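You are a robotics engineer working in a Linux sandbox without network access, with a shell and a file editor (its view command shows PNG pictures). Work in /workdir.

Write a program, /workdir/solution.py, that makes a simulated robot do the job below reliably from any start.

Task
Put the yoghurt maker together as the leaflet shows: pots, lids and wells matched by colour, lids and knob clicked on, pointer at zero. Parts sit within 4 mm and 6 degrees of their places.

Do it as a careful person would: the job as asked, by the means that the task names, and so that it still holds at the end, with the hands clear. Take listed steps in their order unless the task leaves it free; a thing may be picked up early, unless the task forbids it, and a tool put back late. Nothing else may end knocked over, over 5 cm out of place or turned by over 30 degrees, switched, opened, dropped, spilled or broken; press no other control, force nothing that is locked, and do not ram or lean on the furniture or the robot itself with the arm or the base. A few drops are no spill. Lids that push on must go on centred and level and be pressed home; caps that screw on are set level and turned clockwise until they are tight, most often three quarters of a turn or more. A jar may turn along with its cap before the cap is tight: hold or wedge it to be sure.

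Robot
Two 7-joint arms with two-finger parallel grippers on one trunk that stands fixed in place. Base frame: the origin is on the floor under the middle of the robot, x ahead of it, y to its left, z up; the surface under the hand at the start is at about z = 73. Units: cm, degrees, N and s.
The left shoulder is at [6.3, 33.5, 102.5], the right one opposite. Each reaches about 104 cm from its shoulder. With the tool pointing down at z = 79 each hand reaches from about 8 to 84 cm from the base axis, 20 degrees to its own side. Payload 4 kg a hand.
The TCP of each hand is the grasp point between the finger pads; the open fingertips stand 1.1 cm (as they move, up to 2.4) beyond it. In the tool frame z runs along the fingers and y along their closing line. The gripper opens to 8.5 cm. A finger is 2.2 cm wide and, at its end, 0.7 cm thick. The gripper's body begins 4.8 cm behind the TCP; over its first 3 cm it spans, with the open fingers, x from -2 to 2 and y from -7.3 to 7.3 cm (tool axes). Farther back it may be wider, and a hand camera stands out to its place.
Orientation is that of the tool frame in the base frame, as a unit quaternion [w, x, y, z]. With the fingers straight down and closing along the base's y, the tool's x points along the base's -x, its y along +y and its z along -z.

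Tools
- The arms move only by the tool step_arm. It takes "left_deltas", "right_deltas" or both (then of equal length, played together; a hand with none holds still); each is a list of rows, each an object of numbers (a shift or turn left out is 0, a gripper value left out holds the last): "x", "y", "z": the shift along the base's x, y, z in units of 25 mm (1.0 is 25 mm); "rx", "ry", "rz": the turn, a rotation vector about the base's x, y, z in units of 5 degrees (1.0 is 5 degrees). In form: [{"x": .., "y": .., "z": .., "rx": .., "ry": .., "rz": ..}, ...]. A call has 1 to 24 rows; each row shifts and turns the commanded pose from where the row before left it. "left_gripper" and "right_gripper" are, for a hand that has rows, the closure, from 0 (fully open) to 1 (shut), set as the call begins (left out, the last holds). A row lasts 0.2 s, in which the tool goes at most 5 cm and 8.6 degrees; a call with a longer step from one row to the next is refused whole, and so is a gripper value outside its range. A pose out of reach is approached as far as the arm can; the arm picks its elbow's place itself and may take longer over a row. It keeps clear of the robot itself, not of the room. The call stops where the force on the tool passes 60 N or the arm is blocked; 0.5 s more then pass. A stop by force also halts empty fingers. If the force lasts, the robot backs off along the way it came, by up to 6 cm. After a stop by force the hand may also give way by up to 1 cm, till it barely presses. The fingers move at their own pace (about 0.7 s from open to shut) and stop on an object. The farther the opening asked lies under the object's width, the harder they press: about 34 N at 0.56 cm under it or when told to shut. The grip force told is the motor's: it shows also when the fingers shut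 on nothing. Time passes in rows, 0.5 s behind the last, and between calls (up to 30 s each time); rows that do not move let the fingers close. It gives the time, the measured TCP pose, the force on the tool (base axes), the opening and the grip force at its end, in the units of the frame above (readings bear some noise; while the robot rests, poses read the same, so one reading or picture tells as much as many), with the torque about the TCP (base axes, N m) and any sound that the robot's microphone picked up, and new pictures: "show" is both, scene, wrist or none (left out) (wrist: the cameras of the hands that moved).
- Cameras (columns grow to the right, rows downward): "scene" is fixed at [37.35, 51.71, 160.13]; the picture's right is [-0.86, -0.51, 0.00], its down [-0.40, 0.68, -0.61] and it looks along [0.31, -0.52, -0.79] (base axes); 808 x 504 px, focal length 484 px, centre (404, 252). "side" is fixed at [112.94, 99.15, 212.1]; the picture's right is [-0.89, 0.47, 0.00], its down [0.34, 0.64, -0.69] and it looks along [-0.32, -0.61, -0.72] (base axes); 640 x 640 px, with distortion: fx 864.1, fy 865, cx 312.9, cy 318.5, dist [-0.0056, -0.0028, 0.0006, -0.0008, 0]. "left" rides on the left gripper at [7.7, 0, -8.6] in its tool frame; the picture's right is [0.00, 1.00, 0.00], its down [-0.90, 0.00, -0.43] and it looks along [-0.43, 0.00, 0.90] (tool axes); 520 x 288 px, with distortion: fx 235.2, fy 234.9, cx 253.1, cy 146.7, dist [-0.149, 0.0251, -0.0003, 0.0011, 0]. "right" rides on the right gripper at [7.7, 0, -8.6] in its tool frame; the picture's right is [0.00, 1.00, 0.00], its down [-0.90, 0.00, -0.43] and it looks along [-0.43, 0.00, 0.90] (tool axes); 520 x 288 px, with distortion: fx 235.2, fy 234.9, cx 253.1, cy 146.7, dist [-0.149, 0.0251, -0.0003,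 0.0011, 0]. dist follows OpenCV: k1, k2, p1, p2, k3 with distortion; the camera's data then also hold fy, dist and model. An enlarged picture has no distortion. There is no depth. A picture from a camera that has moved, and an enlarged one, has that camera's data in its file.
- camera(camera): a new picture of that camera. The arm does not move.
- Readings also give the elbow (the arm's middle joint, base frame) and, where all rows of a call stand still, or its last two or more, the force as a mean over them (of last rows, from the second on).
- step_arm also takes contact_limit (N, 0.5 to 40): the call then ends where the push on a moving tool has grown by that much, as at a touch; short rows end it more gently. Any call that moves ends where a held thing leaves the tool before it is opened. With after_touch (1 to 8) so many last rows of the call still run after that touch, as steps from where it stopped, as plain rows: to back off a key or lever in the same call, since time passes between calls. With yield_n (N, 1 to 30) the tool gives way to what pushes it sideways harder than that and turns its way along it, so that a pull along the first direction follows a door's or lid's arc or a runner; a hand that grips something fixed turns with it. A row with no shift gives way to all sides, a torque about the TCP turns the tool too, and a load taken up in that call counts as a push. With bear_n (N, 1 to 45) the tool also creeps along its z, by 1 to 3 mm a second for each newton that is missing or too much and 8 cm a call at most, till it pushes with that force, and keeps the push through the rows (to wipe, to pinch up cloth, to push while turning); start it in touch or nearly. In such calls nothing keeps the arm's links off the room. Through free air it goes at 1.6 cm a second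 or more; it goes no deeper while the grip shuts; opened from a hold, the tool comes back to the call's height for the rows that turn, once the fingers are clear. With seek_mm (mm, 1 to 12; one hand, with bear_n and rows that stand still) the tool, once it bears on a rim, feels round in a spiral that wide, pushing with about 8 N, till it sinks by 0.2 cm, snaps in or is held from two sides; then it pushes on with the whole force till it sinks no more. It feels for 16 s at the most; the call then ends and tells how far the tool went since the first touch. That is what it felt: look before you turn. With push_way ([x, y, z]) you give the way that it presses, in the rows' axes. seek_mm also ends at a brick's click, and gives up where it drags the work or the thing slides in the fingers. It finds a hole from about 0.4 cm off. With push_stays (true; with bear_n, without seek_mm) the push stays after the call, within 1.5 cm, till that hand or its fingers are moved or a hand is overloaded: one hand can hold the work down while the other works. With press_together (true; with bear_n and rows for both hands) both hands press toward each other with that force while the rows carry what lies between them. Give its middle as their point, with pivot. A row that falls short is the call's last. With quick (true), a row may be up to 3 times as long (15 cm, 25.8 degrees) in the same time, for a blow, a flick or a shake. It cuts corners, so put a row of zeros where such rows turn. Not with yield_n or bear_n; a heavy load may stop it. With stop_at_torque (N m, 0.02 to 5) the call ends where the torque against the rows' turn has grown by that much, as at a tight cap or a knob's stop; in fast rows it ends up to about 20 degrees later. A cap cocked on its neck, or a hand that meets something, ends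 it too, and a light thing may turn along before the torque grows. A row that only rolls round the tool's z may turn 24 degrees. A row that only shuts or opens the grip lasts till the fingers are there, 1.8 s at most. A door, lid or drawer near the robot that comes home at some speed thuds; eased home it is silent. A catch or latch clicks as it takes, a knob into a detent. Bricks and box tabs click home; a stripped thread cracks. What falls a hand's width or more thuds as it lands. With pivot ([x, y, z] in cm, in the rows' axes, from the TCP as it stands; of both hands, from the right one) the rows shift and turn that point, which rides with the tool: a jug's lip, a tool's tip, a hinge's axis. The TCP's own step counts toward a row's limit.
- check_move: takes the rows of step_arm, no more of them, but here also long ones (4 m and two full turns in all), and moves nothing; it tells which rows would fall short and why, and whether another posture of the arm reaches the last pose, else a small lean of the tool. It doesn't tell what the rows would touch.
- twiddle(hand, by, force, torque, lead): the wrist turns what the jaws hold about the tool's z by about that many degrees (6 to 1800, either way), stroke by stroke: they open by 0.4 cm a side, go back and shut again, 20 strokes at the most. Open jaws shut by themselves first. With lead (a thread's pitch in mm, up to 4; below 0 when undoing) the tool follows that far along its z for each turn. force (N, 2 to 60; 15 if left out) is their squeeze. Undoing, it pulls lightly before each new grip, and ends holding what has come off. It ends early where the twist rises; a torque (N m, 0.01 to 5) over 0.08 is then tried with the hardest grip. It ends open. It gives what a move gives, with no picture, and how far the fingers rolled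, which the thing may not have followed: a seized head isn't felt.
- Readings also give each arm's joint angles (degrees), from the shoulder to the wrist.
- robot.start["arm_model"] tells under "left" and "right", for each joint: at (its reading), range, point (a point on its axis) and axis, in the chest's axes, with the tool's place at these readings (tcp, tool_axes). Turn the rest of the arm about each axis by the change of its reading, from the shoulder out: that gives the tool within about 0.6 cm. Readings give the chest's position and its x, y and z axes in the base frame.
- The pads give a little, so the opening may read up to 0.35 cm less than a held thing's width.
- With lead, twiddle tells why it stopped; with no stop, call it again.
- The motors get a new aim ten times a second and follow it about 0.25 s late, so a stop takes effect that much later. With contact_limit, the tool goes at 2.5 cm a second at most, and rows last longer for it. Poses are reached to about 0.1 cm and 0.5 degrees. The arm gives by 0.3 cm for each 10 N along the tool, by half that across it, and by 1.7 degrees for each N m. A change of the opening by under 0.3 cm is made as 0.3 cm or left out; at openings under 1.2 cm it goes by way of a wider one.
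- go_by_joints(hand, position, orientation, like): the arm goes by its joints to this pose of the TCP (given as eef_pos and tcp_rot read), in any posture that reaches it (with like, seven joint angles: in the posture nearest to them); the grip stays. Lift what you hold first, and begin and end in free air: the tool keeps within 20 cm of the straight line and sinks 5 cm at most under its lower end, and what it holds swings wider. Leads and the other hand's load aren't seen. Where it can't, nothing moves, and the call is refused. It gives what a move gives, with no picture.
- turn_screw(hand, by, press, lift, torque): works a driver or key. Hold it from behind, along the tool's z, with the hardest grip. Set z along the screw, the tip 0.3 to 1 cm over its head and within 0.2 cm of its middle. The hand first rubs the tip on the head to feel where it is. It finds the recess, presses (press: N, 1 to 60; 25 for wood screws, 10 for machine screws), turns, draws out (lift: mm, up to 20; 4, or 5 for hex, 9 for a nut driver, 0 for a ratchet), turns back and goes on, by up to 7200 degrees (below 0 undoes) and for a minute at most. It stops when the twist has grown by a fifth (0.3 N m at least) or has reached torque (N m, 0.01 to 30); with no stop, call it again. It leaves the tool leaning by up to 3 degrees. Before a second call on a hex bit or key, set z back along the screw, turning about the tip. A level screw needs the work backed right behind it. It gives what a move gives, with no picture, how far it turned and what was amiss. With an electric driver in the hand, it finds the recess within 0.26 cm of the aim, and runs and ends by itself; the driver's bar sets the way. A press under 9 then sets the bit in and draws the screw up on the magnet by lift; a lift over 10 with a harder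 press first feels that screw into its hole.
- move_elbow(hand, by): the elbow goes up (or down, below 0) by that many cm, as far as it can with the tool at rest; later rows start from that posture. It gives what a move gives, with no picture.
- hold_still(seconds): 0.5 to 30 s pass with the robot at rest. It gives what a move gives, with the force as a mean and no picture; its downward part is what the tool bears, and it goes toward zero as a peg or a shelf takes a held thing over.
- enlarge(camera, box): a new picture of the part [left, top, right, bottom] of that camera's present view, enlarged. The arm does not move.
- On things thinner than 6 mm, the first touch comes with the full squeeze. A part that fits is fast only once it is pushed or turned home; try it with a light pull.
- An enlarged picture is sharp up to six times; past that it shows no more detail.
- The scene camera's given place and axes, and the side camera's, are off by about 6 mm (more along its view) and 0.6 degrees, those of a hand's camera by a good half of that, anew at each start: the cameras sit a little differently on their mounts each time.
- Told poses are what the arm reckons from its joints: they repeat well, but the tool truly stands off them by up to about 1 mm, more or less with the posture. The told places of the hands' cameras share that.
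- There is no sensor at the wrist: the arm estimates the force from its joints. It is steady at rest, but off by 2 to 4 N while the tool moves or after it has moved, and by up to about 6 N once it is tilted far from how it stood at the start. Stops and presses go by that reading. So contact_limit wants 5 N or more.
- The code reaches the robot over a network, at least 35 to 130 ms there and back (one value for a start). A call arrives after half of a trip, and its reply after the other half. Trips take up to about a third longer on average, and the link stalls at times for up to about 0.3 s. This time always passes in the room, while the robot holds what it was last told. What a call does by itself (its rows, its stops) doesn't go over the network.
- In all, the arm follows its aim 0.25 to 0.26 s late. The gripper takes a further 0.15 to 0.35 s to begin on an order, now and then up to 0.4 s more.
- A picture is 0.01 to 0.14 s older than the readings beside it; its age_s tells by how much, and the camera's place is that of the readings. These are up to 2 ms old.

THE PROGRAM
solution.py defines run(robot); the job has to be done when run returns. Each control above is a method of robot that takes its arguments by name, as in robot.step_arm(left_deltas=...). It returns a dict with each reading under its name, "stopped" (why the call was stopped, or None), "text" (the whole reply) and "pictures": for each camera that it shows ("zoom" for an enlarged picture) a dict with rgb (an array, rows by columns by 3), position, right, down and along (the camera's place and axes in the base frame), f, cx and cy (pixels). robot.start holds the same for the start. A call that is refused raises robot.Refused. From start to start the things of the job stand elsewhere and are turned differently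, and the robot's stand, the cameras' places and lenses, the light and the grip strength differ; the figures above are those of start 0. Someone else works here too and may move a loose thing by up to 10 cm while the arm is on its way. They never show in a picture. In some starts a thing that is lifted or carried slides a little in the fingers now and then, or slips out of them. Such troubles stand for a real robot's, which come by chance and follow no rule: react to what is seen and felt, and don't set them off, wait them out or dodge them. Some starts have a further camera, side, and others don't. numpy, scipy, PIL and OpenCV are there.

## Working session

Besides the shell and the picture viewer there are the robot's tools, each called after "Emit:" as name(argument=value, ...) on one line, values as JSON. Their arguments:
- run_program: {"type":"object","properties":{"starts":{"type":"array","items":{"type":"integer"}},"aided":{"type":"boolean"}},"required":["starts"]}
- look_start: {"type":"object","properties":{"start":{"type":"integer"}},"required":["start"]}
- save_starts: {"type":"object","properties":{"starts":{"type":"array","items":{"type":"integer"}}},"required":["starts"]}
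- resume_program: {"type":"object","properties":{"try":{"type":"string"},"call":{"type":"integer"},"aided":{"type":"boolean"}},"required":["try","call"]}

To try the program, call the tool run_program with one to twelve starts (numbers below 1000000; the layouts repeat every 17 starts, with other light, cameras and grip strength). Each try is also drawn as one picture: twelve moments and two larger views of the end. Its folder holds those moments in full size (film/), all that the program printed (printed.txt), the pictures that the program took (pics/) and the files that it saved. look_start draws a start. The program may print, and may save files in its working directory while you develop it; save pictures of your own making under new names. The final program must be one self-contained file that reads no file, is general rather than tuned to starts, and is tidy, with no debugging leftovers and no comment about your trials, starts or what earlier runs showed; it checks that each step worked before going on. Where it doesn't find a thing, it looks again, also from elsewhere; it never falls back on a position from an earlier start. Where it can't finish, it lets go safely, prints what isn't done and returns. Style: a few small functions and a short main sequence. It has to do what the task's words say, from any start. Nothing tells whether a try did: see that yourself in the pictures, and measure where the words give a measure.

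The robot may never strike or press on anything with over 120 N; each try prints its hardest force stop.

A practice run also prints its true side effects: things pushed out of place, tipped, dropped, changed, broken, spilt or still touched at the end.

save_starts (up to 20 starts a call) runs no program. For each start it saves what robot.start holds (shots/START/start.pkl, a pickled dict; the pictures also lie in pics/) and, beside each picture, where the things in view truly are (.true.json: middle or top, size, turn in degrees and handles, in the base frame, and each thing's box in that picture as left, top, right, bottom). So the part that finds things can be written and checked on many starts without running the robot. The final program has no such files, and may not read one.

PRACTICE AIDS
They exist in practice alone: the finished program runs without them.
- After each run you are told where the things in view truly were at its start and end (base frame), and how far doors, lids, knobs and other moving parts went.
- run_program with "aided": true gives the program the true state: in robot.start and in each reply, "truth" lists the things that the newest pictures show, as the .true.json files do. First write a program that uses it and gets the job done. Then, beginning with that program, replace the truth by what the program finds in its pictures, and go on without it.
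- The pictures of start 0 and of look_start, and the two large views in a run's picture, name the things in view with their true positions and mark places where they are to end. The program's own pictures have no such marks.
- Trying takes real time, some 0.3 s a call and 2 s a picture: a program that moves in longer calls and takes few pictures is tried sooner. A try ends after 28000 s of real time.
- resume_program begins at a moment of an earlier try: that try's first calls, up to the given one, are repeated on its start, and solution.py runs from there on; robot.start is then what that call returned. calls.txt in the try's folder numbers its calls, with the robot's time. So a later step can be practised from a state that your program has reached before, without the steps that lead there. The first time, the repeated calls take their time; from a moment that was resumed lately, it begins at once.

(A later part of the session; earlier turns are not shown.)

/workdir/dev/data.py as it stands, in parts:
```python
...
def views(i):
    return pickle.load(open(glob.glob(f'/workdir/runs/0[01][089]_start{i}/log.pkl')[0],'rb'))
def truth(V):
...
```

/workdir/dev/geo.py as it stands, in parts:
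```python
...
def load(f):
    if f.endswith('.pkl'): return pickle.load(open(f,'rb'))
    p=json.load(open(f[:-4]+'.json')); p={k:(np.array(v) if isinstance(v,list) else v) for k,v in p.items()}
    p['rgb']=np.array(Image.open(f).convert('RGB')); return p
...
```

```bash
cd /workdir && ls -la . dev runs && cat dev/collect.py
```

```text
.:
total 36
drwxr-xr-x  7 agent agent 4096 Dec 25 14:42 .
drwxr-xr-x 22 root  root  4096 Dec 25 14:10 ..
drwxr-xr-x  2 agent agent 4096 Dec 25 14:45 dev
drwxr-xr-x  2 agent agent 4096 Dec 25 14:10 pics
drwxr-xr-x 25 agent agent 4096 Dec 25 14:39 runs
drwxr-xr-x 19 agent agent 4096 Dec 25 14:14 shots
-rw-r--r--  1 agent agent 3838 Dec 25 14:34 solution.py
drwxr-xr-x  3 agent agent 4096 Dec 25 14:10 start0

dev:
total 44
drwxr-xr-x 2 agent agent 4096 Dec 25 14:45 .
drwxr-xr-x 7 agent agent 4096 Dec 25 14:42 ..
-rw-r--r-- 1 agent agent 3838 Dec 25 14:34 collect.py
-rw-r--r-- 1 agent agent  627 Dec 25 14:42 data.py
-rw-r--r-- 1 agent agent 1270 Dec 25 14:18 geo.py
-rw-r--r-- 1 agent agent  652 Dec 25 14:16 mont.py
-rw-r--r-- 1 agent agent 2192 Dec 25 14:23 mv.py
-rw-r--r-- 1 agent agent  304 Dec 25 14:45 off.py
-rw-r--r-- 1 agent agent 8970 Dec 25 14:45 per.py

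runs:
total 100
drwxr-xr-x 25 agent agent 4096 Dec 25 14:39 .
drwxr-xr-x  7 agent agent 4096 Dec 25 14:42 ..
drwxr-xr-x  4 agent agent 4096 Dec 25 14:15 002_start13
drwxr-xr-x  4 agent agent 4096 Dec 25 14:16 003_start13
drwxr-xr-x  4 agent agent 4096 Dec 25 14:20 004_start3
drwxr-xr-x  4 agent agent 4096 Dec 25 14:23 005_start3
drwxr-xr-x  4 agent agent 4096 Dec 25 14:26 006_start3
drwxr-xr-x  4 agent agent 4096 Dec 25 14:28 007_start3
drwxr-xr-x  4 agent agent 4096 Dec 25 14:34 008_start0
drwxr-xr-x  4 agent agent 4096 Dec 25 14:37 009_start1
drwxr-xr-x  4 agent agent 4096 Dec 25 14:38 009_start2
drwxr-xr-x  4 agent agent 4096 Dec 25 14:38 009_start3
drwxr-xr-x  4 agent agent 4096 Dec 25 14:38 009_start4
drwxr-xr-x  4 agent agent 4096 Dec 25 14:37 009_start5
drwxr-xr-x  4 agent agent 4096 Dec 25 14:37 009_start6
drwxr-xr-x  4 agent agent 4096 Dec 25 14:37 009_start7
drwxr-xr-x  4 agent agent 4096 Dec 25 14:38 009_start8
drwxr-xr-x  4 agent agent 4096 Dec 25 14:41 010_start10
drwxr-xr-x  4 agent agent 4096 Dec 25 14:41 010_start11
drwxr-xr-x  4 agent agent 4096 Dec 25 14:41 010_start12
drwxr-xr-x  4 agent agent 4096 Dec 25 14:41 010_start13
drwxr-xr-x  4 agent agent 4096 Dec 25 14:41 010_start14
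drwxr-xr-x  4 agent agent 4096 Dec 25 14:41 010_start15
drwxr-xr-x  4 agent agent 4096 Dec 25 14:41 010_start16
drwxr-xr-x  4 agent agent 4096 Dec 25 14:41 010_start9
import numpy as np, pickle
from scipy.spatial.transform import Rotation as Rot
UP=np.array([0,0,1.])
def unit(v): return v/np.linalg.norm(v,axis=-1,keepdims=True)
def turn(v): return Rot.from_rotvec(v,degrees=True).as_matrix()
def heading(a): return np.array([np.cos(np.radians(a)),np.sin(np.radians(a)),0])
def bearing(v): return np.degrees(np.arctan2(v[...,1],v[...,0]))
def wrap(a): return (a+180)%360-180
def frame(lean,yaw):
    return turn(np.cross(lean,UP))@turn(UP*yaw)@np.diag([1.,-1,-1])
def lean_yaw(R):
    z=R[:,2]; s=np.hypot(z[0],z[1]); lean=np.array([z[0],z[1],0])/max(s,1e-9)*np.degrees(np.arctan2(s,-z[2]))
    return lean,bearing(turn(np.cross(UP,lean))@R[:,0])
class Arm:
    def __init__(s,robot,name):
        s.robot,s.name=robot,name; m=robot.start['arm_model'][name]
        s.shoulder=np.array(robot.start['chest position'])+np.array(m['point'][1])
        s.roll_sign=np.sign(m['axis'][6][2]); s.read(robot.start)
    def read(s,r):
        s.r=r; q=r[s.name+'_tcp_rot']; s.p=np.array(r[s.name+'_eef_pos']); s.R=Rot.from_quat([*q[1:],q[0]]).as_matrix(); return r
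    def move(s,p,R,step=4.5,**kw):
        l0,y0=lean_yaw(s.R); l1,y1=lean_yaw(R)
        a0=bearing(s.p-31*s.R[:,2]-s.shoulder)+s.roll_sign*s.r[s.name+'_joint angles'][6]; y0=a0+wrap(y0-a0)
        a1=bearing(p-31*R[:,2]-s.shoulder); y1=a1+wrap(y1-a1)
        n=int(max(np.linalg.norm(p-s.p)/step,(np.linalg.norm(l1-l0)+abs(y1-y0))/8))+1
        Rs=[frame(l0+(l1-l0)*t,y0+(y1-y0)*t) for t in np.linspace(0,1,n+1)]
        rows=[dict(zip('x y z rx ry rz'.split(),np.r_[(p-s.p)/n/2.5,Rot.from_matrix(b@a.T).as_rotvec(degrees=True)/5].tolist())) for a,b in zip(Rs,Rs[1:])]
        for i in range(0,n,24): s.read(s.robot.step_arm(**{s.name+'_deltas':rows[i:i+24]},**kw))
        pass
    def aim(s,target,side,roll,dist=19):
        d=target-s.shoulder; az=bearing(d)
        R=frame(heading(az)*np.interp(np.hypot(*d[:2]),[35,85],[-5,45])+heading(az+90)*side,az+roll)
        s.move(target-dist*R[:,2],R)
    def snap(s,tag,target=None,size=8):
        if target is None: r=s.robot.camera(camera=s.name); p=r['pictures'][s.name]
        else:
            X=s.R.T@(target-s.p)-[7.7,0,-8.6]; z=X@[-.43,0,.9]; x=X[1]/z; y=X@[-.9,0,-.43]/z; g=1-.149*(x*x+y*y)
            u,v=253+235*x*g,147+235*y*g; h=235*size/z
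            r=s.robot.enlarge(camera=s.name,box=[max(u-h,0),max(v-h,0),min(u+h,520),min(v+h,288)]); p=r['pictures']['zoom']
        LOG.append(dict(p,tag=tag,hand=s.name,P=s.p,R=s.R,w=s.r[s.name+'_grip_width'],truth=r['truth']))
LOG=[]
def run(robot):
    L,A=Arm(robot,'left'),Arm(robot,'right')
    def park(a): a.move(a.shoulder*[0,1.15,0]+[42,0,110],frame(UP*0,0))
    for a in (L,A): a.move(np.r_[a.p[:2],110],a.R); park(a)
    truth={(t['name'],tuple(t['centre'])):t for t in robot.start['truth']}
    for a,s in ((A,-1),(L,1)):
        for x,y,tilt in ((50,42,45),(62,42,15),(62,14,15),(50,14,45)):
            a.move(np.array([x,s*y,106.]),frame(heading(0)*tilt,0)); a.snap('survey')
            truth.update({(t['name'],tuple(t['centre'])):t for t in LOG[-1]['truth']})
        base=np.array([t['centre'] for t in truth.values() if 'base' in t['name']][0])+[2.3,0,2.3]
        for side,roll in ((-20,60),(-20,-60),(0,0),(20,60),(20,-60)):
            a.aim(base,side,roll,22); a.snap('base',base,10)
        for t in sorted(truth.values(),key=lambda t:t['centre'][1]*s):
            c=np.array(t['centre'])
            if t['name'] in ('yoghurt pot','pot lid','timer knob','clear cover') and (c[1]>base[1]-5)==(s>0):
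                cov='cover' in t['name']
                for side in (-20,20):
                    a.aim(c+[0,0,4*cov],side,0,24 if cov else 19); a.snap((t['name'],tuple(c)),c,16 if cov else 4 if 'knob' in t['name'] else 7)
        a.move(np.r_[a.p[:2],105],a.R); park(a)
    pickle.dump(LOG,open('log.pkl','wb'))
```

```bash
cd /workdir && cat dev/per.py dev/data.py dev/off.py dev/mont.py dev/geo.py
```

```text
import itertools
import cv2
import numpy as np
from scipy import ndimage
from scipy.spatial.transform import Rotation

UP = np.array([0.0, 0.0, 1.0])
WELLS = {'green': (3.9, -8, 0), 'yellow': (3.9, 0, 0), 'red': (3.9, 8, 0),
         'purple': (-3.9, -8, 0), 'orange': (-3.9, 0, 0), 'blue': (-3.9, 8, 0)}
RING = 3.1
# hue, its tolerance, saturation where the colour begins and where it is certain
PAINTS = {'red': (3, 11, .25, .6), 'orange': (25, 9, .45, .72), 'yellow': (50, 13, .25, .6), 'green': (120, 30, .24, .45),
          'blue': (217, 25, .25, .5), 'purple': (283, 30, .15, .4), 'slate': (213, 28, .08, .22)}

def unit(v):
    return v / np.maximum(np.linalg.norm(v, axis=-1, keepdims=True), 1e-9)

def turn(degrees):
    return Rotation.from_rotvec(degrees, degrees=True).as_matrix()

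def angle(a, b):
    return np.degrees(np.arccos(np.clip(np.sum(unit(a) * unit(b), -1), -1, 1)))

def heading(degrees):
    a = np.radians(degrees)
    return np.stack([np.cos(a), np.sin(a), 0 * a], -1)

def bearing(v):
    return np.degrees(np.arctan2(v[..., 1], v[..., 0]))

def wrap(degrees):
    return (degrees + 180) % 360 - 180

def pose(position=(0, 0, 0), axes=np.eye(3)):
    T = np.eye(4)
    T[:3, :3], T[:3, 3] = axes, position
    return T

def apply(T, points):
    return points @ T[:3, :3].T + T[:3, 3]

def local(T, points):
    return (points - T[:3, 3]) @ T[:3, :3]

def hand_boxes(width):
    """The hand as boxes (low corner, high corner) in the tool frame; the fingers come first."""
    tip, gap = np.interp(width, [3, 5.7, 7.5, 8.5], [2.4, 1.95, 1.5, 1.1]), width / 2
    finger = [((-1.1, gap, tip - .7), (1.1, gap + .7, tip)), ((-1.1, gap, tip - 4), (1.1, gap + 1.35, tip - .7)),
              ((-1.5, gap, -9.4), (1.5, gap + 3.2, tip - 4.2))]
    boxes = [np.array(box) * [1, side, 1] for box in finger for side in (1, -1)]
    return np.array(boxes + [((-2, -7, -9.4), (2, 7, -7)), ((-2, -4.3, -10), (2, 4.3, -4.8)),
                             ((-3.6, -3.6, -32), (3.6, 3.6, -10)), ((-5.5, -1.5, -12), (-3, 1.5, -8.5)),
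                             ((3.5, -1.4, -12.5), (9.8, 1.4, -8.5)), ((3.5, -5, -16.6), (7.7, 5, -14))])

class View:
    """A picture of a hand camera, with the place that it was taken from."""

    def __init__(self, arm, picture):
        self.arm, self.picture, self.maps = arm, picture, {}
        axes = np.stack([picture[k] for k in ('right', 'down', 'along')], 1)
        self.told = pose(picture['position'], Rotation.from_matrix(axes).as_matrix())
        self.free = np.ones(picture['rgb'].shape[:2], np.float32)
        for box in hand_boxes(arm.width)[:6]:
            corners = self.project(apply(arm.pose, np.array(list(itertools.product(*box.T)))))
            outline = cv2.convexHull(np.clip(corners, -5000, 5000).astype(np.int32))
            cv2.fillConvexPoly(self.free, outline, 0)
        self.free = cv2.erode(self.free, np.ones((7, 7)))

    @property
    def pose(self):
        return self.told @ self.arm.mount

    def project(self, points):
        p, seen = self.picture, local(self.pose, points)
        x, y = np.moveaxis(seen[..., :2] / np.maximum(seen[..., 2:], .1), -1, 0)
        k1, k2, p1, p2, k3 = p.get('dist', np.zeros(5))
        r2 = x * x + y * y
        scale = 1 + r2 * (k1 + r2 * (k2 + r2 * k3))
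        x, y = x * scale + 2 * p1 * x * y + p2 * (r2 + 2 * x * x), y * scale + p1 * (r2 + 2 * y * y) + 2 * p2 * x * y
        return np.stack([p['f'] * x + p['cx'], p.get('fy', p['f']) * y + p['cy']], -1) - HALF

    def map(self, paint):
        """How much each pixel looks like the paint, from 0 to 1; nan where the fingers hide the view."""
        key = (paint, *self.arm.white)
        if key not in self.maps:
            raw = cv2.GaussianBlur(self.picture['rgb'].astype(np.float32) / 255, (0, 0), .7)
            rgb = raw / self.arm.white.astype(np.float32)
            hue, saturation, value = cv2.split(cv2.cvtColor(rgb, cv2.COLOR_RGB2HSV))
            if paint == 'dark':
                like = 1 - raw.min(2)
            else:
                centre, tolerance, weak, strong = PAINTS[paint]
                like = np.exp(-(wrap(hue - centre) / tolerance) ** 4 / 2) * np.clip((saturation - weak) / (strong - weak), 0, 1.3)
            self.maps[key] = np.where(self.free > 0, like, np.nan).astype(np.float32)
        return self.maps[key]

    def sample(self, paint, points):
        at = self.project(points).astype(np.float32).reshape(-1, points.shape[-2], 2)
        return cv2.remap(self.map(paint), at, None, cv2.INTER_LINEAR, borderValue=np.nan).reshape(points.shape[:-1])
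HALF=0.5

def ring_edges(T, eye):
    radial = np.tile(heading(np.arange(0, 360, 15.0)), (6, 1))
    points = apply(T, np.repeat(list(WELLS.values()), 24, 0) + RING * radial)
    return points, np.cross(UP, radial) @ T[:3, :3].T, radial @ T[:3, :3].T

def find_edges(view, paint, points, tangents, outward, reach):
    """Looks across the expected outline; gives its normals, how far off it lies, and how clear it is."""
    normals = unit(np.cross(tangents, points - view.pose[:3, 3]))
    normals *= np.sign(np.sum(normals * outward, 1))[:, None]
    offsets = np.linspace(-1.5, 1.5, 31) * reach
    profile = view.sample(paint, points[:, None] + offsets[:, None] * normals[:, None])
    seen = np.isfinite(profile[:, 10:21]).all(1)
    drop = np.nan_to_num(ndimage.correlate1d(profile, np.array([1, 2, 3, 3, 2, 0, -2, -3, -3, -2, -1]) / 11, mode='nearest'))
    best = 5 + np.argmax((drop * (1 - .4 * (offsets / reach) ** 2))[:, 5:-5], 1)
    before, peak, after = (drop[np.arange(len(best)), best + k] for k in (-1, 0, 1))
    shift = np.clip((after - before) / np.maximum(4 * peak - 2 * before - 2 * after, 1e-6), -.5, .5)
    return points[seen], normals[seen], (offsets[best] + shift * reach / 10)[seen], np.clip(peak, 0, 1)[seen]

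def nudge(T, step):
    """The pose shifted and turned (radians) in its own axes."""
    return T @ pose(step[:3], Rotation.from_rotvec(step[3:]).as_matrix())

def slopes(T, points, normals):
    normals = normals @ T[:3, :3]
    return np.hstack([normals, np.cross(local(T, points), normals)])

def fit(T, edges, paint, views, reaches, basis=np.eye(6), calibrate=False):
    """Moves the pose within the basis till its outline lies on the pictures' edges; gives it and the match, 0 to 1."""
    for reach in reaches:
        rows, offsets, clear = [], [], []
        for view in views:
            points, normals, offset, peak = find_edges(view, paint, *edges(T, view.pose[:3, 3]), reach)
            rows.append(np.hstack([slopes(T, points, normals) @ basis.T, -slopes(view.pose, points, normals) * calibrate]))
            offsets.append(offset), clear.append(peak)
        A, b, clear = np.vstack(rows), np.concatenate(offsets), np.concatenate(clear)
        if len(b) < 12:
            return T, 0.0
        step = np.zeros(A.shape[1])
        for scale in (1, .5, .3, .3):
            weight = clear ** 2 / (1 + ((b - A @ step) / (scale * reach)) ** 2) ** 2
            step = np.linalg.solve(A.T * weight @ A + .02 * np.eye(len(step)), A.T * weight @ b)
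        T = nudge(T, step[:-6] @ basis)
        views[0].arm.mount = nudge(views[0].arm.mount, step[-6:])
    return T, float(np.mean(clear * (np.abs(b - A @ step) < reach / 2)))

FLAT = np.eye(6)[[0, 1, 5]]
LEVEL = np.eye(6)[[0, 1, 2, 5]]
GRID = np.stack(np.meshgrid(np.arange(25, 100, .5), np.arange(-75, 75, .5), [0.0], indexing='ij'), -1)[:, :, 0]

def overhead(views, paint, z):
    """The paint as seen from above at this height, as the mean of the views."""
    layers = np.array([view.sample(paint, GRID + z * UP) for view in views])
    return np.nansum(layers, 0) / (np.isfinite(layers).sum(0) + .5)

def find_base(views, z=79.0):
    radius = np.hypot(*np.mgrid[-9:10, -9:10]) / 2
    ring = np.abs(radius - 2.75) < .5
    kernel = ring / ring.sum() - ~ring / (~ring).sum()
    rings = {c: cv2.filter2D(overhead(views, c, z), -1, kernel) for c in WELLS}
    best = (0,)
    for yaw in range(-180, 180, 4):
        match = sum(np.sqrt(np.maximum(np.roll(rings[c], np.round(-2 * turn(yaw * UP) @ well)[:2].astype(int), (0, 1)), 0))
                    for c, well in WELLS.items())
        best = max(best, (match.max(), match.argmax(), yaw))
    T = pose(GRID.reshape(-1, 3)[best[1]] + z * UP, turn(best[2] * UP))
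    return fit(T, ring_edges, 'dark', views, (1, .8, .6, .6), FLAT), best[0]

def calibrate(arm, base, views):
    base, match = fit(base, ring_edges, 'dark', views, (1, .8, .6, .4, .3, .2, .2, .2), LEVEL, calibrate=True)
    between = apply(base, np.array([(x, y, 0) for x in (-.5, 0, .5) for y in np.arange(-10, 10.1, .5)]))
    colours = np.vstack([cv2.remap(v.picture['rgb'], v.project(between).astype(np.float32)[None], None, 1)[0] for v in views])
    colours = colours[(colours.min(1) > 60) & (colours.max(1) < 250)]
    if len(colours) > 30:
        arm.white = np.median(colours / colours.mean(1, keepdims=True), 0)
    return base, match, len(colours)
import pickle,glob,numpy as np
COL='red yellow green blue orange purple'.split()
def views(i):
    return pickle.load(open(glob.glob(f'/workdir/runs/0[01][089]_start{i}/log.pkl')[0],'rb'))
def truth(V):
    seqs={}
    T={}
    for v in V:
        for kind,name in (('pot','yoghurt pot'),('lid','pot lid')):
            l=[t for t in v['truth'] if t['name']==name]
            if len(l)==6: T.update({(kind,c):t for c,t in zip(COL,l)})
        for t in v['truth']:
            for k,n in (('knob','timer knob'),('cover','clear cover'),('base','yoghurt maker base')):
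                if t['name']==n: T[(k,None)]=t
    return T
import sys; sys.path.insert(0,'/workdir/dev')
import per; from per import *; from data import *
class FA:
    def __init__(s): s.mount=np.eye(4); s.white=np.ones(3)
def mk(arms,v):
    a=arms[v['hand']]; a.pose=pose(v['P'],v['R']); a.width=v['w']; w=View(a,v); w.tag=v['tag']; w.hand=v['hand']; return w
import sys
from PIL import Image, ImageDraw
def mont(fs,cols=2,w=780,out='/tmp/m.png'):
    ims=[Image.open(f).convert('RGB') if isinstance(f,str) else Image.fromarray(f) for f in fs]
    ims=[im.resize((w,int(im.height*w/im.width)),Image.LANCZOS) for im in ims]
    h=max(im.height for im in ims); rows=(len(ims)+cols-1)//cols
    W=Image.new('RGB',(w*cols,h*rows))
    for j,im in enumerate(ims):
        if isinstance(fs[j],str): ImageDraw.Draw(im).text((3,3),'/'.join(fs[j].split('/')[-3:]),fill=(255,0,255))
        W.paste(im,((j%cols)*w,(j//cols)*h))
    W.save(out)
if __name__=='__main__': mont(sys.argv[3:],int(sys.argv[1]),int(sys.argv[2]))
import numpy as np, cv2, pickle, json
from PIL import Image
def load(f):
    if f.endswith('.pkl'): return pickle.load(open(f,'rb'))
    p=json.load(open(f[:-4]+'.json')); p={k:(np.array(v) if isinstance(v,list) else v) for k,v in p.items()}
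    p['rgb']=np.array(Image.open(f).convert('RGB')); return p
def proj(p,X):
    X=np.asarray(X,float)-p['position']
    x,y,z=X@p['right'],X@p['down'],X@p['along']; x=x/z;y=y/z
    if 'dist' in p:
        k1,k2,p1,p2,k3=p['dist']; r=x*x+y*y; g=1+k1*r+k2*r*r+k3*r**3
        x,y=x*g+2*p1*x*y+p2*(r+2*x*x),y*g+p1*(r+2*y*y)+2*p2*x*y
    return np.stack([p['f']*x+p['cx'],p.get('fy',p['f'])*y+p['cy']],-1)
def ortho(p,x0,x1,y0,y1,z,s=20):
    xs=np.arange(x0,x1,1/s); ys=np.arange(y0,y1,1/s)
    X,Y=np.meshgrid(xs,ys,indexing='ij')
    uv=proj(p,np.stack([X,Y,0*X+z],-1)).astype('f4')
    im=cv2.remap(p['rgb'],uv[...,0],uv[...,1],cv2.INTER_CUBIC)
    for x in range(int(np.ceil(x0)),int(x1)+1):
        r=int(round((x-x0)*s)); cv2.line(im,(0,r),(8,r),(0,0,0)); 
        if x%2==0: cv2.putText(im,str(x),(10,r+4),0,.35,(255,0,255))
    for y in range(int(np.ceil(y0)),int(y1)+1):
        c=int(round((y-y0)*s)); cv2.line(im,(c,0),(c,8),(0,0,0)); 
        if y%2==0: cv2.putText(im,str(y),(c-6,20),0,.35,(255,0,255))
    return im
```

```bash
cd /workdir && ls shots/0 shots/0/pics && python dev/mont.py 2 780 shots/0/pics/*scene.png shots/8/pics/*scene.png shots/4/pics/*scene.png shots/13/pics/*scene.png && cat > /tmp/t.py <<'E'
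import sys; sys.path.insert(0,'/workdir/dev')
from data import *
for i in range(17):
    V=views(i); T=truth(V)
    print('--',i,len(V))
    for k,t in T.items():
        print('  ',k[0],k[1],np.round(t['centre'],1),{a:b for a,b in t.items() if a not in('name','centre','box','size')} if (k[0] in('knob','cover') or abs(t['centre'][2]-(77.9 if k[0]=='pot' else 75.2))>.15) else '')
    if i==0: print(T)
E
python /tmp/t.py | head -60
```

```text
shots/0:
pics
start.pkl

shots/0/pics:
000_left.json
000_left.png
000_left.true.json
000_right.json
000_right.png
000_right.true.json
000_scene.json
000_scene.png
000_scene.true.json
000_side.json
000_side.png
000_side.true.json
-- 0 46
   pot red [ 78.6 -34.9  77.9] 
   pot yellow [ 67.9 -59.3  75.7] {'yaw': -180.0, 'tilt': 90, 'foot_top_z': [72.5, 78.8]}
   pot green [ 86.8 -31.1  76.4] {'yaw': 29.0, 'tilt': 0, 'foot_top_z': [73.0, 79.8]}
   pot blue [ 66.5 -29.5  77.9] 
   pot orange [ 68.7 -38.1  77.9] 
   pot purple [ 80.9 -46.6  77.9] 
   lid red [59.4  9.7 75.2] 
   lid yellow [ 58.  -27.8  75.2] 
   lid green [ 58.2 -38.7  75.2] 
   lid blue [68.3  9.7 75.2] 
   lid orange [77.2  9.7 75.2] 
   lid purple [ 55.4 -51.4  75.2] 
   cover None [61.7 26.8 79.7] {'yaw': -180.0, 'tilt': 0, 'foot_top_z': [74.5, 84.9]}
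   knob None [48.8 -6.1 75.4] {'yaw': -111.0, 'tilt': 0, 'foot_top_z': [74.5, 76.4]}
   base None [66.1 -9.5 76.7] {'yaw': -90.0, 'tilt': 0, 'foot_top_z': [74.5, 79.0]}
{('pot', 'red'): {'name': 'yoghurt pot', 'centre': [78.6, -34.9, 77.9], 'size': [5.3, 5.3, 6.8], 'yaw': 106.0, 'tilt': 0, 'foot_top_z': [74.5, 81.3]}, ('pot', 'yellow'): {'name': 'yoghurt pot', 'centre': [67.9, -59.3, 75.7], 'size': [5.3, 5.3, 6.8], 'yaw': -180.0, 'tilt': 90, 'foot_top_z': [72.5, 78.8]}, ('pot', 'green'): {'name': 'yoghurt pot', 'centre': [86.8, -31.1, 76.4], 'size': [5.3, 5.3, 6.8], 'yaw': 29.0, 'tilt': 0, 'foot_top_z': [73.0, 79.8]}, ('pot', 'blue'): {'name': 'yoghurt pot', 'centre': [66.5, -29.5, 77.9], 'size': [5.3, 5.3, 6.8], 'yaw': -90.0, 'tilt': 0, 'foot_top_z': [74.5, 81.3]}, ('pot', 'orange'): {'name': 'yoghurt pot', 'centre': [68.7, -38.1, 77.9], 'size': [5.3, 5.3, 6.8], 'yaw': 146.0, 'tilt': 0, 'foot_top_z': [74.5, 81.3]}, ('pot', 'purple'): {'name': 'yoghurt pot', 'centre': [80.9, -46.6, 77.9], 'size': [5.3, 5.3, 6.8], 'yaw': -173.0, 'tilt': 0, 'foot_top_z': [74.5, 81.3]}, ('lid', 'red'): {'name': 'pot lid', 'centre': [59.4, 9.7, 75.2], 'size': [5.7, 5.7, 1.4], 'yaw': -90.0, 'tilt': 0, 'foot_top_z': [74.5, 75.9]}, ('lid', 'yellow'): {'name': 'pot lid', 'centre': [58.0, -27.8, 75.2], 'size': [5.7, 5.7, 1.4], 'yaw': -99.0, 'tilt': 0, 'foot_top_z': [74.5, 75.9]}, ('lid', 'green'): {'name': 'pot lid', 'centre': [58.2, -38.7, 75.2], 'size': [5.7, 5.7, 1.4], 'yaw': -69.0, 'tilt': 0, 'foot_top_z': [74.5, 75.9]}, ('lid', 'blue'): {'name': 'pot lid', 'centre': [68.3, 9.7, 75.2], 'size': [5.7, 5.7, 1.4], 'yaw': -90.0, 'tilt': 0, 'foot_top_z': [74.5, 75.9]}, ('lid', 'orange'): {'name': 'pot lid', 'centre': [77.2, 9.7, 75.2], 'size': [5.7, 5.7, 1.4], 'yaw': -90.0, 'tilt': 0, 'foot_top_z':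 [74.5, 75.9]}, ('lid', 'purple'): {'name': 'pot lid', 'centre': [55.4, -51.4, 75.2], 'size': [5.7, 5.7, 1.4], 'yaw': -167.0, 'tilt': 0, 'foot_top_z': [74.5, 75.9]}, ('cover', None): {'name': 'clear cover', 'centre': [61.7, 26.8, 79.7], 'size': [25.3, 17.5, 10.4], 'yaw': -180.0, 'tilt': 0, 'foot_top_z': [74.5, 84.9]}, ('knob', None): {'name': 'timer knob', 'centre': [48.8, -6.1, 75.4], 'size': [3.0, 3.0, 1.9], 'yaw': -111.0, 'tilt': 0, 'foot_top_z': [74.5, 76.4]}, ('base', None): {'name': 'yoghurt maker base', 'centre': [66.1, -9.5, 76.7], 'size': [26.6, 23.6, 4.5], 'yaw': -90.0, 'tilt': 0, 'foot_top_z': [74.5, 79.0]}}
-- 1 46
   pot red [ 75.3 -18.   76.4] {'yaw': -150.0, 'tilt': 0, 'foot_top_z': [73.0, 79.8]}
   pot yellow [ 61.8 -35.1  77.9] 
   pot green [ 66.8 -12.6  77.9] 
   pot blue [ 56.5 -14.5  77.9] 
   pot orange [ 56.5 -23.   77.9] 
   pot purple [ 70.8 -33.1  77.9] 
   lid red [50.1 23.9 75.2] 
   lid yellow [ 46.5 -14.5  75.2] 
   lid green [ 46.5 -23.   75.2] 
   lid blue [58.3 24.7 75.2] 
   lid orange [66.9 32.3 75.2] 
   lid purple [ 50.8 -35.6  75.2] 
   cover None [51.1 44.9 79.7] {'yaw': -80.0, 'tilt': 0, 'foot_top_z': [74.5, 84.9]}
   knob None [43.8 22.1 75.4] {'yaw': 178.0, 'tilt': 0, 'foot_top_z': [74.5, 76.4]}
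   base None [56.1  5.5 76.7] {'yaw': -90.0, 'tilt': 0, 'foot_top_z': [74.5, 79.0]}
-- 2 46
   pot red [ 62.7 -38.6  77.9] 
   pot yellow [ 50.2 -51.4  77.9] 
   pot green [ 60.5 -29.5  77.9] 
   pot blue [ 51.5 -29.5  77.9] 
   pot orange [ 51.5 -38.   77.9] 
   pot purple [ 64.2 -46.8  77.9] 
   lid red [44.4  9.7 75.2] 
   lid yellow [ 43.8 -29.1  75.2] 
   lid green [ 41.5 -38.   75.2] 
   lid blue [53.3  9.7 75.2] 
   lid orange [62.2  9.7 75.2] 
   lid purple [ 41.5 -46.5  75.2] 
   cover None [45.4 26.4 79.7] {'yaw': 15.0, 'tilt': 0, 'foot_top_z': [74.5, 84.9]}
   knob None [35.3 -5.  75.4] {'yaw': -8.0, 'tilt': 0, 'foot_top_z': [74.5, 76.4]}
   base None [51.1 -9.5 76.7] {'yaw': -90.0, 'tilt': 0, 'foot_top_z': [74.5, 79.0]}
-- 3 46
   pot red [ 60.5 -23.   77.9] 
   pot yellow [ 50.6 -35.6  77.9] 
   pot green [ 60.5 -14.5  77.9] 
   pot blue [ 51.5 -14.5  77.9] 
   pot orange [ 51.5 -23.   77.9] 
   pot purple [ 60.7 -34.8  77.9] 
   lid red [44.4 24.7 75.2] 
   lid yellow [ 39.5 -13.7  75.2] 
   lid green [ 36.9 -23.8  75.2] 
   lid blue [53.3 24.7 75.2] 
```

View /tmp/m.png

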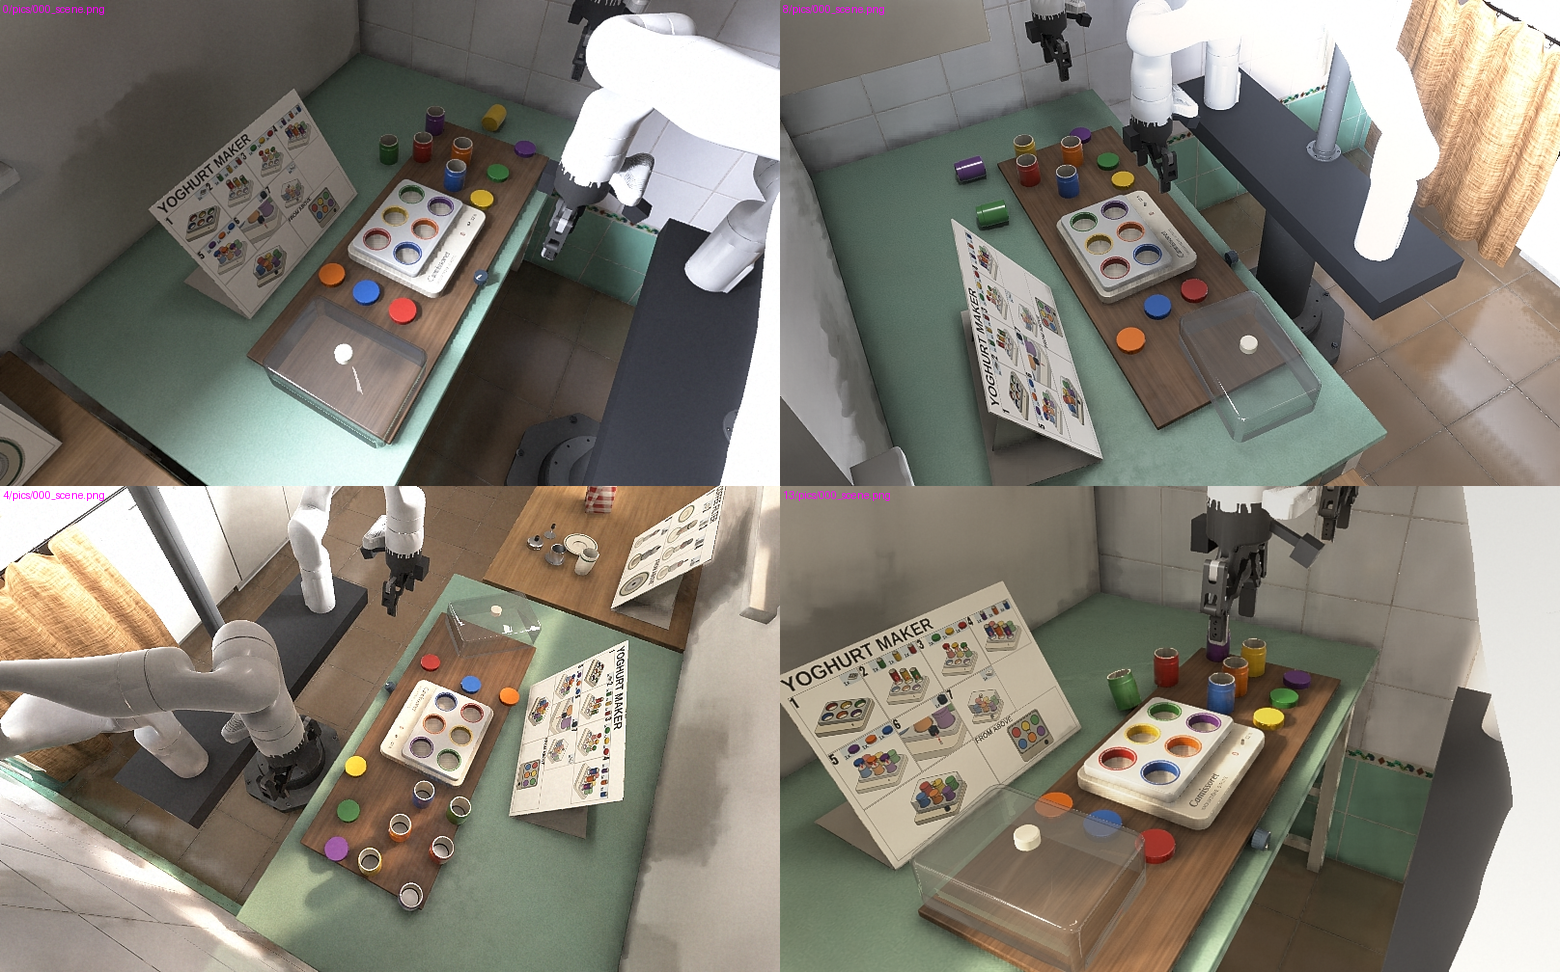

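```bash
cd /workdir && cat > /tmp/t.py <<'E'
import sys; sys.path.insert(0,'/workdir/dev')
from data import *
import pickle
ALL={}
for i in range(17):
    V=views(i); T=truth(V); ALL[i]=T
    s=f"{i} B={T[('base',None)]['centre'][:2]} "
    for k,t in T.items():
        if k[0] in ('knob','cover') or t['tilt']>2 or (k[0]=='lid' and abs(t['centre'][2]-75.2)>.15):
            s+=f"| {k[0]} {k[1] or ''} {t['centre']} y{t['yaw']:.0f} t{t['tilt']} "
    print(s, len(T))
pickle.dump(ALL,open('dev/truth.pkl','wb'))
E
python /tmp/t.py; python - <<'E'
import pickle,numpy as np
s=pickle.load(open('/workdir/shots/0/start.pkl','rb'))
print(s.keys()); print(s['arm_model'])
for i in range(17):
    s=pickle.load(open(f'/workdir/shots/{i}/start.pkl','rb'))
    print(i,s['left_eef_pos'],s['right_eef_pos'],s['chest position'],list(s['pictures']))
E
```

```text
0 B=[66.1, -9.5] | pot yellow [67.9, -59.3, 75.7] y-180 t90 | cover  [61.7, 26.8, 79.7] y-180 t0 | knob  [48.8, -6.1, 75.4] y-111 t0  15
1 B=[56.1, 5.5] | cover  [51.1, 44.9, 79.7] y-80 t0 | knob  [43.8, 22.1, 75.4] y178 t0  15
2 B=[51.1, -9.5] | cover  [45.4, 26.4, 79.7] y15 t0 | knob  [35.3, -5.0, 75.4] y-8 t0  15
3 B=[51.1, 5.5] | cover  [54.3, 48.3, 79.7] y106 t0 | knob  [34.5, 10.4, 75.4] y-87 t0  15
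4 B=[61.1, 5.5] | cover  [60.7, 47.1, 79.7] y40 t0 | knob  [42.3, 13.2, 74.7] y-30 t42  15
5 B=[61.1, 10.5] | pot green [79.8, -7.2, 76.9] y123 t15 | cover  [57.0, 47.6, 79.7] y-10 t0 | knob  [45.2, 15.3, 75.4] y-26 t0  15
6 B=[51.1, 5.5] | cover  [51.2, 41.3, 79.7] y-178 t0 | knob  [33.6, 30.1, 75.4] y17 t0  15
7 B=[56.1, 5.5] | cover  [52.7, 43.6, 79.7] y89 t0 | knob  [36.7, 11.2, 74.5] y-92 t90  15
8 B=[56.1, 5.5] | pot green [79.0, -18.9, 75.7] y-98 t90 | pot purple [78.5, -37.1, 75.7] y87 t90 | cover  [51.2, 46.6, 79.7] y85 t0 | knob  [36.7, 20.0, 74.5] y-90 t90  15
9 B=[51.1, -9.5] | cover  [42.6, 28.3, 79.7] y-92 t0 | knob  [35.9, 5.4, 75.4] y-15 t0  15
10 B=[66.1, 10.5] | lid purple [54.9, -33.3, 74.9] y167 t27 | cover  [67.1, 53.1, 79.7] y139 t0 | knob  [50.3, 22.1, 75.4] y-24 t0  15
11 B=[51.1, 0.5] | pot yellow [48.8, -49.5, 75.7] y176 t90 | cover  [44.2, 38.6, 79.7] y86 t0 | knob  [35.8, 14.3, 75.4] y100 t0  15
12 B=[61.1, -4.5] | cover  [60.2, 39.4, 79.6] y-41 t6 | knob  [44.4, -0.2, 75.4] y52 t0  15
13 B=[56.1, 5.5] | pot green [74.7, -8.5, 77.0] y73 t20 | cover  [59.9, 38.5, 79.7] y-178 t0 | knob  [36.6, 15.7, 74.5] y-91 t90  15
14 B=[61.1, 5.5] | cover  [62.0, 47.2, 79.7] y138 t0 | knob  [42.1, 14.2, 74.5] y86 t90  15
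15 B=[51.1, 10.5] | pot red [73.2, -19.1, 75.7] y89 t90 | cover  [49.7, 51.8, 79.7] y-5 t0 | knob  [34.6, 29.7, 75.4] y-61 t0  15
16 B=[51.1, 5.5] | pot red [69.8, -27.7, 77.0] y-127 t19 | cover  [50.1, 47.2, 79.7] y38 t0 | knob  [34.6, 21.9, 75.4] y85 t0  15
dict_keys(['stopped', 'text', 'clock', 'left_eef_pos', 'left_tcp_rot', 'left_contact_force', 'left_ft_torque', 'left_grip_width', 'left_gripper_force', 'left_joint angles', 'left_elbow', 'right_eef_pos', 'right_tcp_rot', 'right_contact_force', 'right_ft_torque', 'right_grip_width', 'right_gripper_force', 'right_joint angles', 'right_elbow', 'chest position', 'chest axes', 'pictures', 'arm_model'])
{'left': {'at': [33.02, 24.43, -21.99, 81.06, 9.19, 76.3, 124.54], 'range': [[-175.0, 175.0], [-126.0, 126.0], [-175.0, 175.0], [2.0, 145.0], [-175.0, 175.0], [-117.0, 117.0], [-175.0, 175.0]], 'point': [[6.0, 33.0, -12.84], [6.29, 33.45, 0.0], [13.94, 29.24, 19.16], [20.73, 24.13, 38.41], [31.72, 7.08, 33.56], [37.55, -1.4, 31.05], [37.53, -1.4, 14.3]], 'axis': [[0.0, 0.0, -1.0], [0.5449, 0.8385, 0.0], [0.3467, -0.2253, 0.9105], [0.7911, 0.5918, -0.1548], [0.5517, -0.7996, -0.2373], [0.8232, 0.5678, 0.0003], [-0.0001, 0.0006, -1.0]], 'slides': [False, False, False, False, False, False, False], 'tcp': [37.53, -1.39, 0.1], 'tool_axes': [[-1.0, -0.0009, 0.0001], [-0.0009, 1.0, 0.0006], [-0.0001, 0.0006, -1.0]]}, 'right': {'at': [27.3, 24.99, 66.02, 84.75, -22.78, 84.91, -141.27], 'range': [[-175.0, 175.0], [-126.0, 126.0], [-175.0, 175.0], [2.0, 145.0], [-175.0, 175.0], [-117.0, 117.0], [-175.0, 175.0]], 'point': [[6.0, -33.0, -12.84], [6.25, -33.48, 0.0], [14.44, -29.97, 19.07], [22.68, -25.42, 37.89], [39.24, -37.92, 35.81], [47.49, -44.5, 34.88], [47.51, -44.5, 18.13]], 'axis': [[0.0, 0.0, 1.0], [-0.4586, 0.8886, 0.0], [-0.3754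, -0.1938, -0.9064], [0.5495, 0.741, -0.386], [-0.7777, 0.6225, 0.088], [0.6249, 0.7807, -0.0003], [-0.0003, 0.0007, 1.0]], 'slides': [False, False, False, False, False, False, False], 'tcp': [47.51, -44.51, 3.93], 'tool_axes': [[-1.0, -0.001, -0.0003], [-0.001, 1.0, -0.0007], [0.0003, -0.0007, -1.0]]}}
0 [37.53, -1.38, 102.58] [47.54, -44.48, 106.43] [0.01, -0.01, 102.48] ['scene', 'right', 'left', 'side']
1 [44.82, 10.11, 105.87] [41.55, -19.68, 108.9] [0.0, 0.02, 102.48] ['scene', 'right', 'left', 'side']
2 [37.55, 2.05, 102.97] [46.45, -41.97, 102.8] [0.01, 0.01, 102.46] ['scene', 'right', 'left', 'side']
3 [43.9, 13.68, 107.38] [47.64, -26.19, 107.77] [0.01, -0.03, 102.48] ['scene', 'right', 'left', 'side']
4 [42.8, 16.82, 106.46] [45.22, -30.13, 105.88] [-0.02, -0.01, 102.49] ['scene', 'right', 'left', 'side']
5 [44.16, 12.91, 109.01] [47.18, -26.91, 107.53] [0.01, 0.01, 102.49] ['scene', 'right', 'left', 'side']
6 [52.74, 13.29, 103.16] [52.05, -34.99, 101.87] [0.02, 0.01, 102.49] ['scene', 'right', 'left', 'side']
7 [51.98, 15.91, 101.71] [47.91, -25.69, 102.89] [0.01, -0.01, 102.48] ['scene', 'right', 'left', 'side']
8 [52.68, 13.31, 101.06] [53.67, -32.4, 100.16] [-0.01, 0.0, 102.47] ['scene', 'right', 'left', 'side']
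9 [37.56, 2.28, 103.49] [48.09, -57.91, 99.82] [0.01, -0.0, 102.49] ['scene', 'right', 'left', 'side']
10 [51.6, 16.87, 100.71] [54.24, -31.41, 99.51] [-0.02, -0.01, 102.47] ['scene', 'right', 'left', 'side']
11 [37.53, 2.3, 104.3] [45.62, -29.44, 105.93] [-0.0, 0.0, 102.45] ['scene', 'right', 'left', 'side']
12 [37.45, 2.9, 101.59] [44.1, -31.68, 106.98] [-0.0, 0.01, 102.48] ['scene', 'right', 'left', 'side']
13 [43.82, 13.91, 106.91] [40.9, -20.94, 109.92] [-0.02, 0.0, 102.47] ['scene', 'right', 'left', 'side']
14 [43.62, 14.28, 110.12] [40.49, -21.83, 108.56] [0.01, 0.0, 102.48] ['scene', 'right', 'left', 'side']
15 [43.53, 14.88, 109.42] [50.3, -20.6, 105.66] [-0.0, -0.02, 102.48] ['scene', 'right', 'left', 'side']
16 [51.46, 17.55, 102.65] [47.58, -26.26, 108.75] [-0.0, 0.0, 102.49] ['scene', 'right', 'left', 'side']
```

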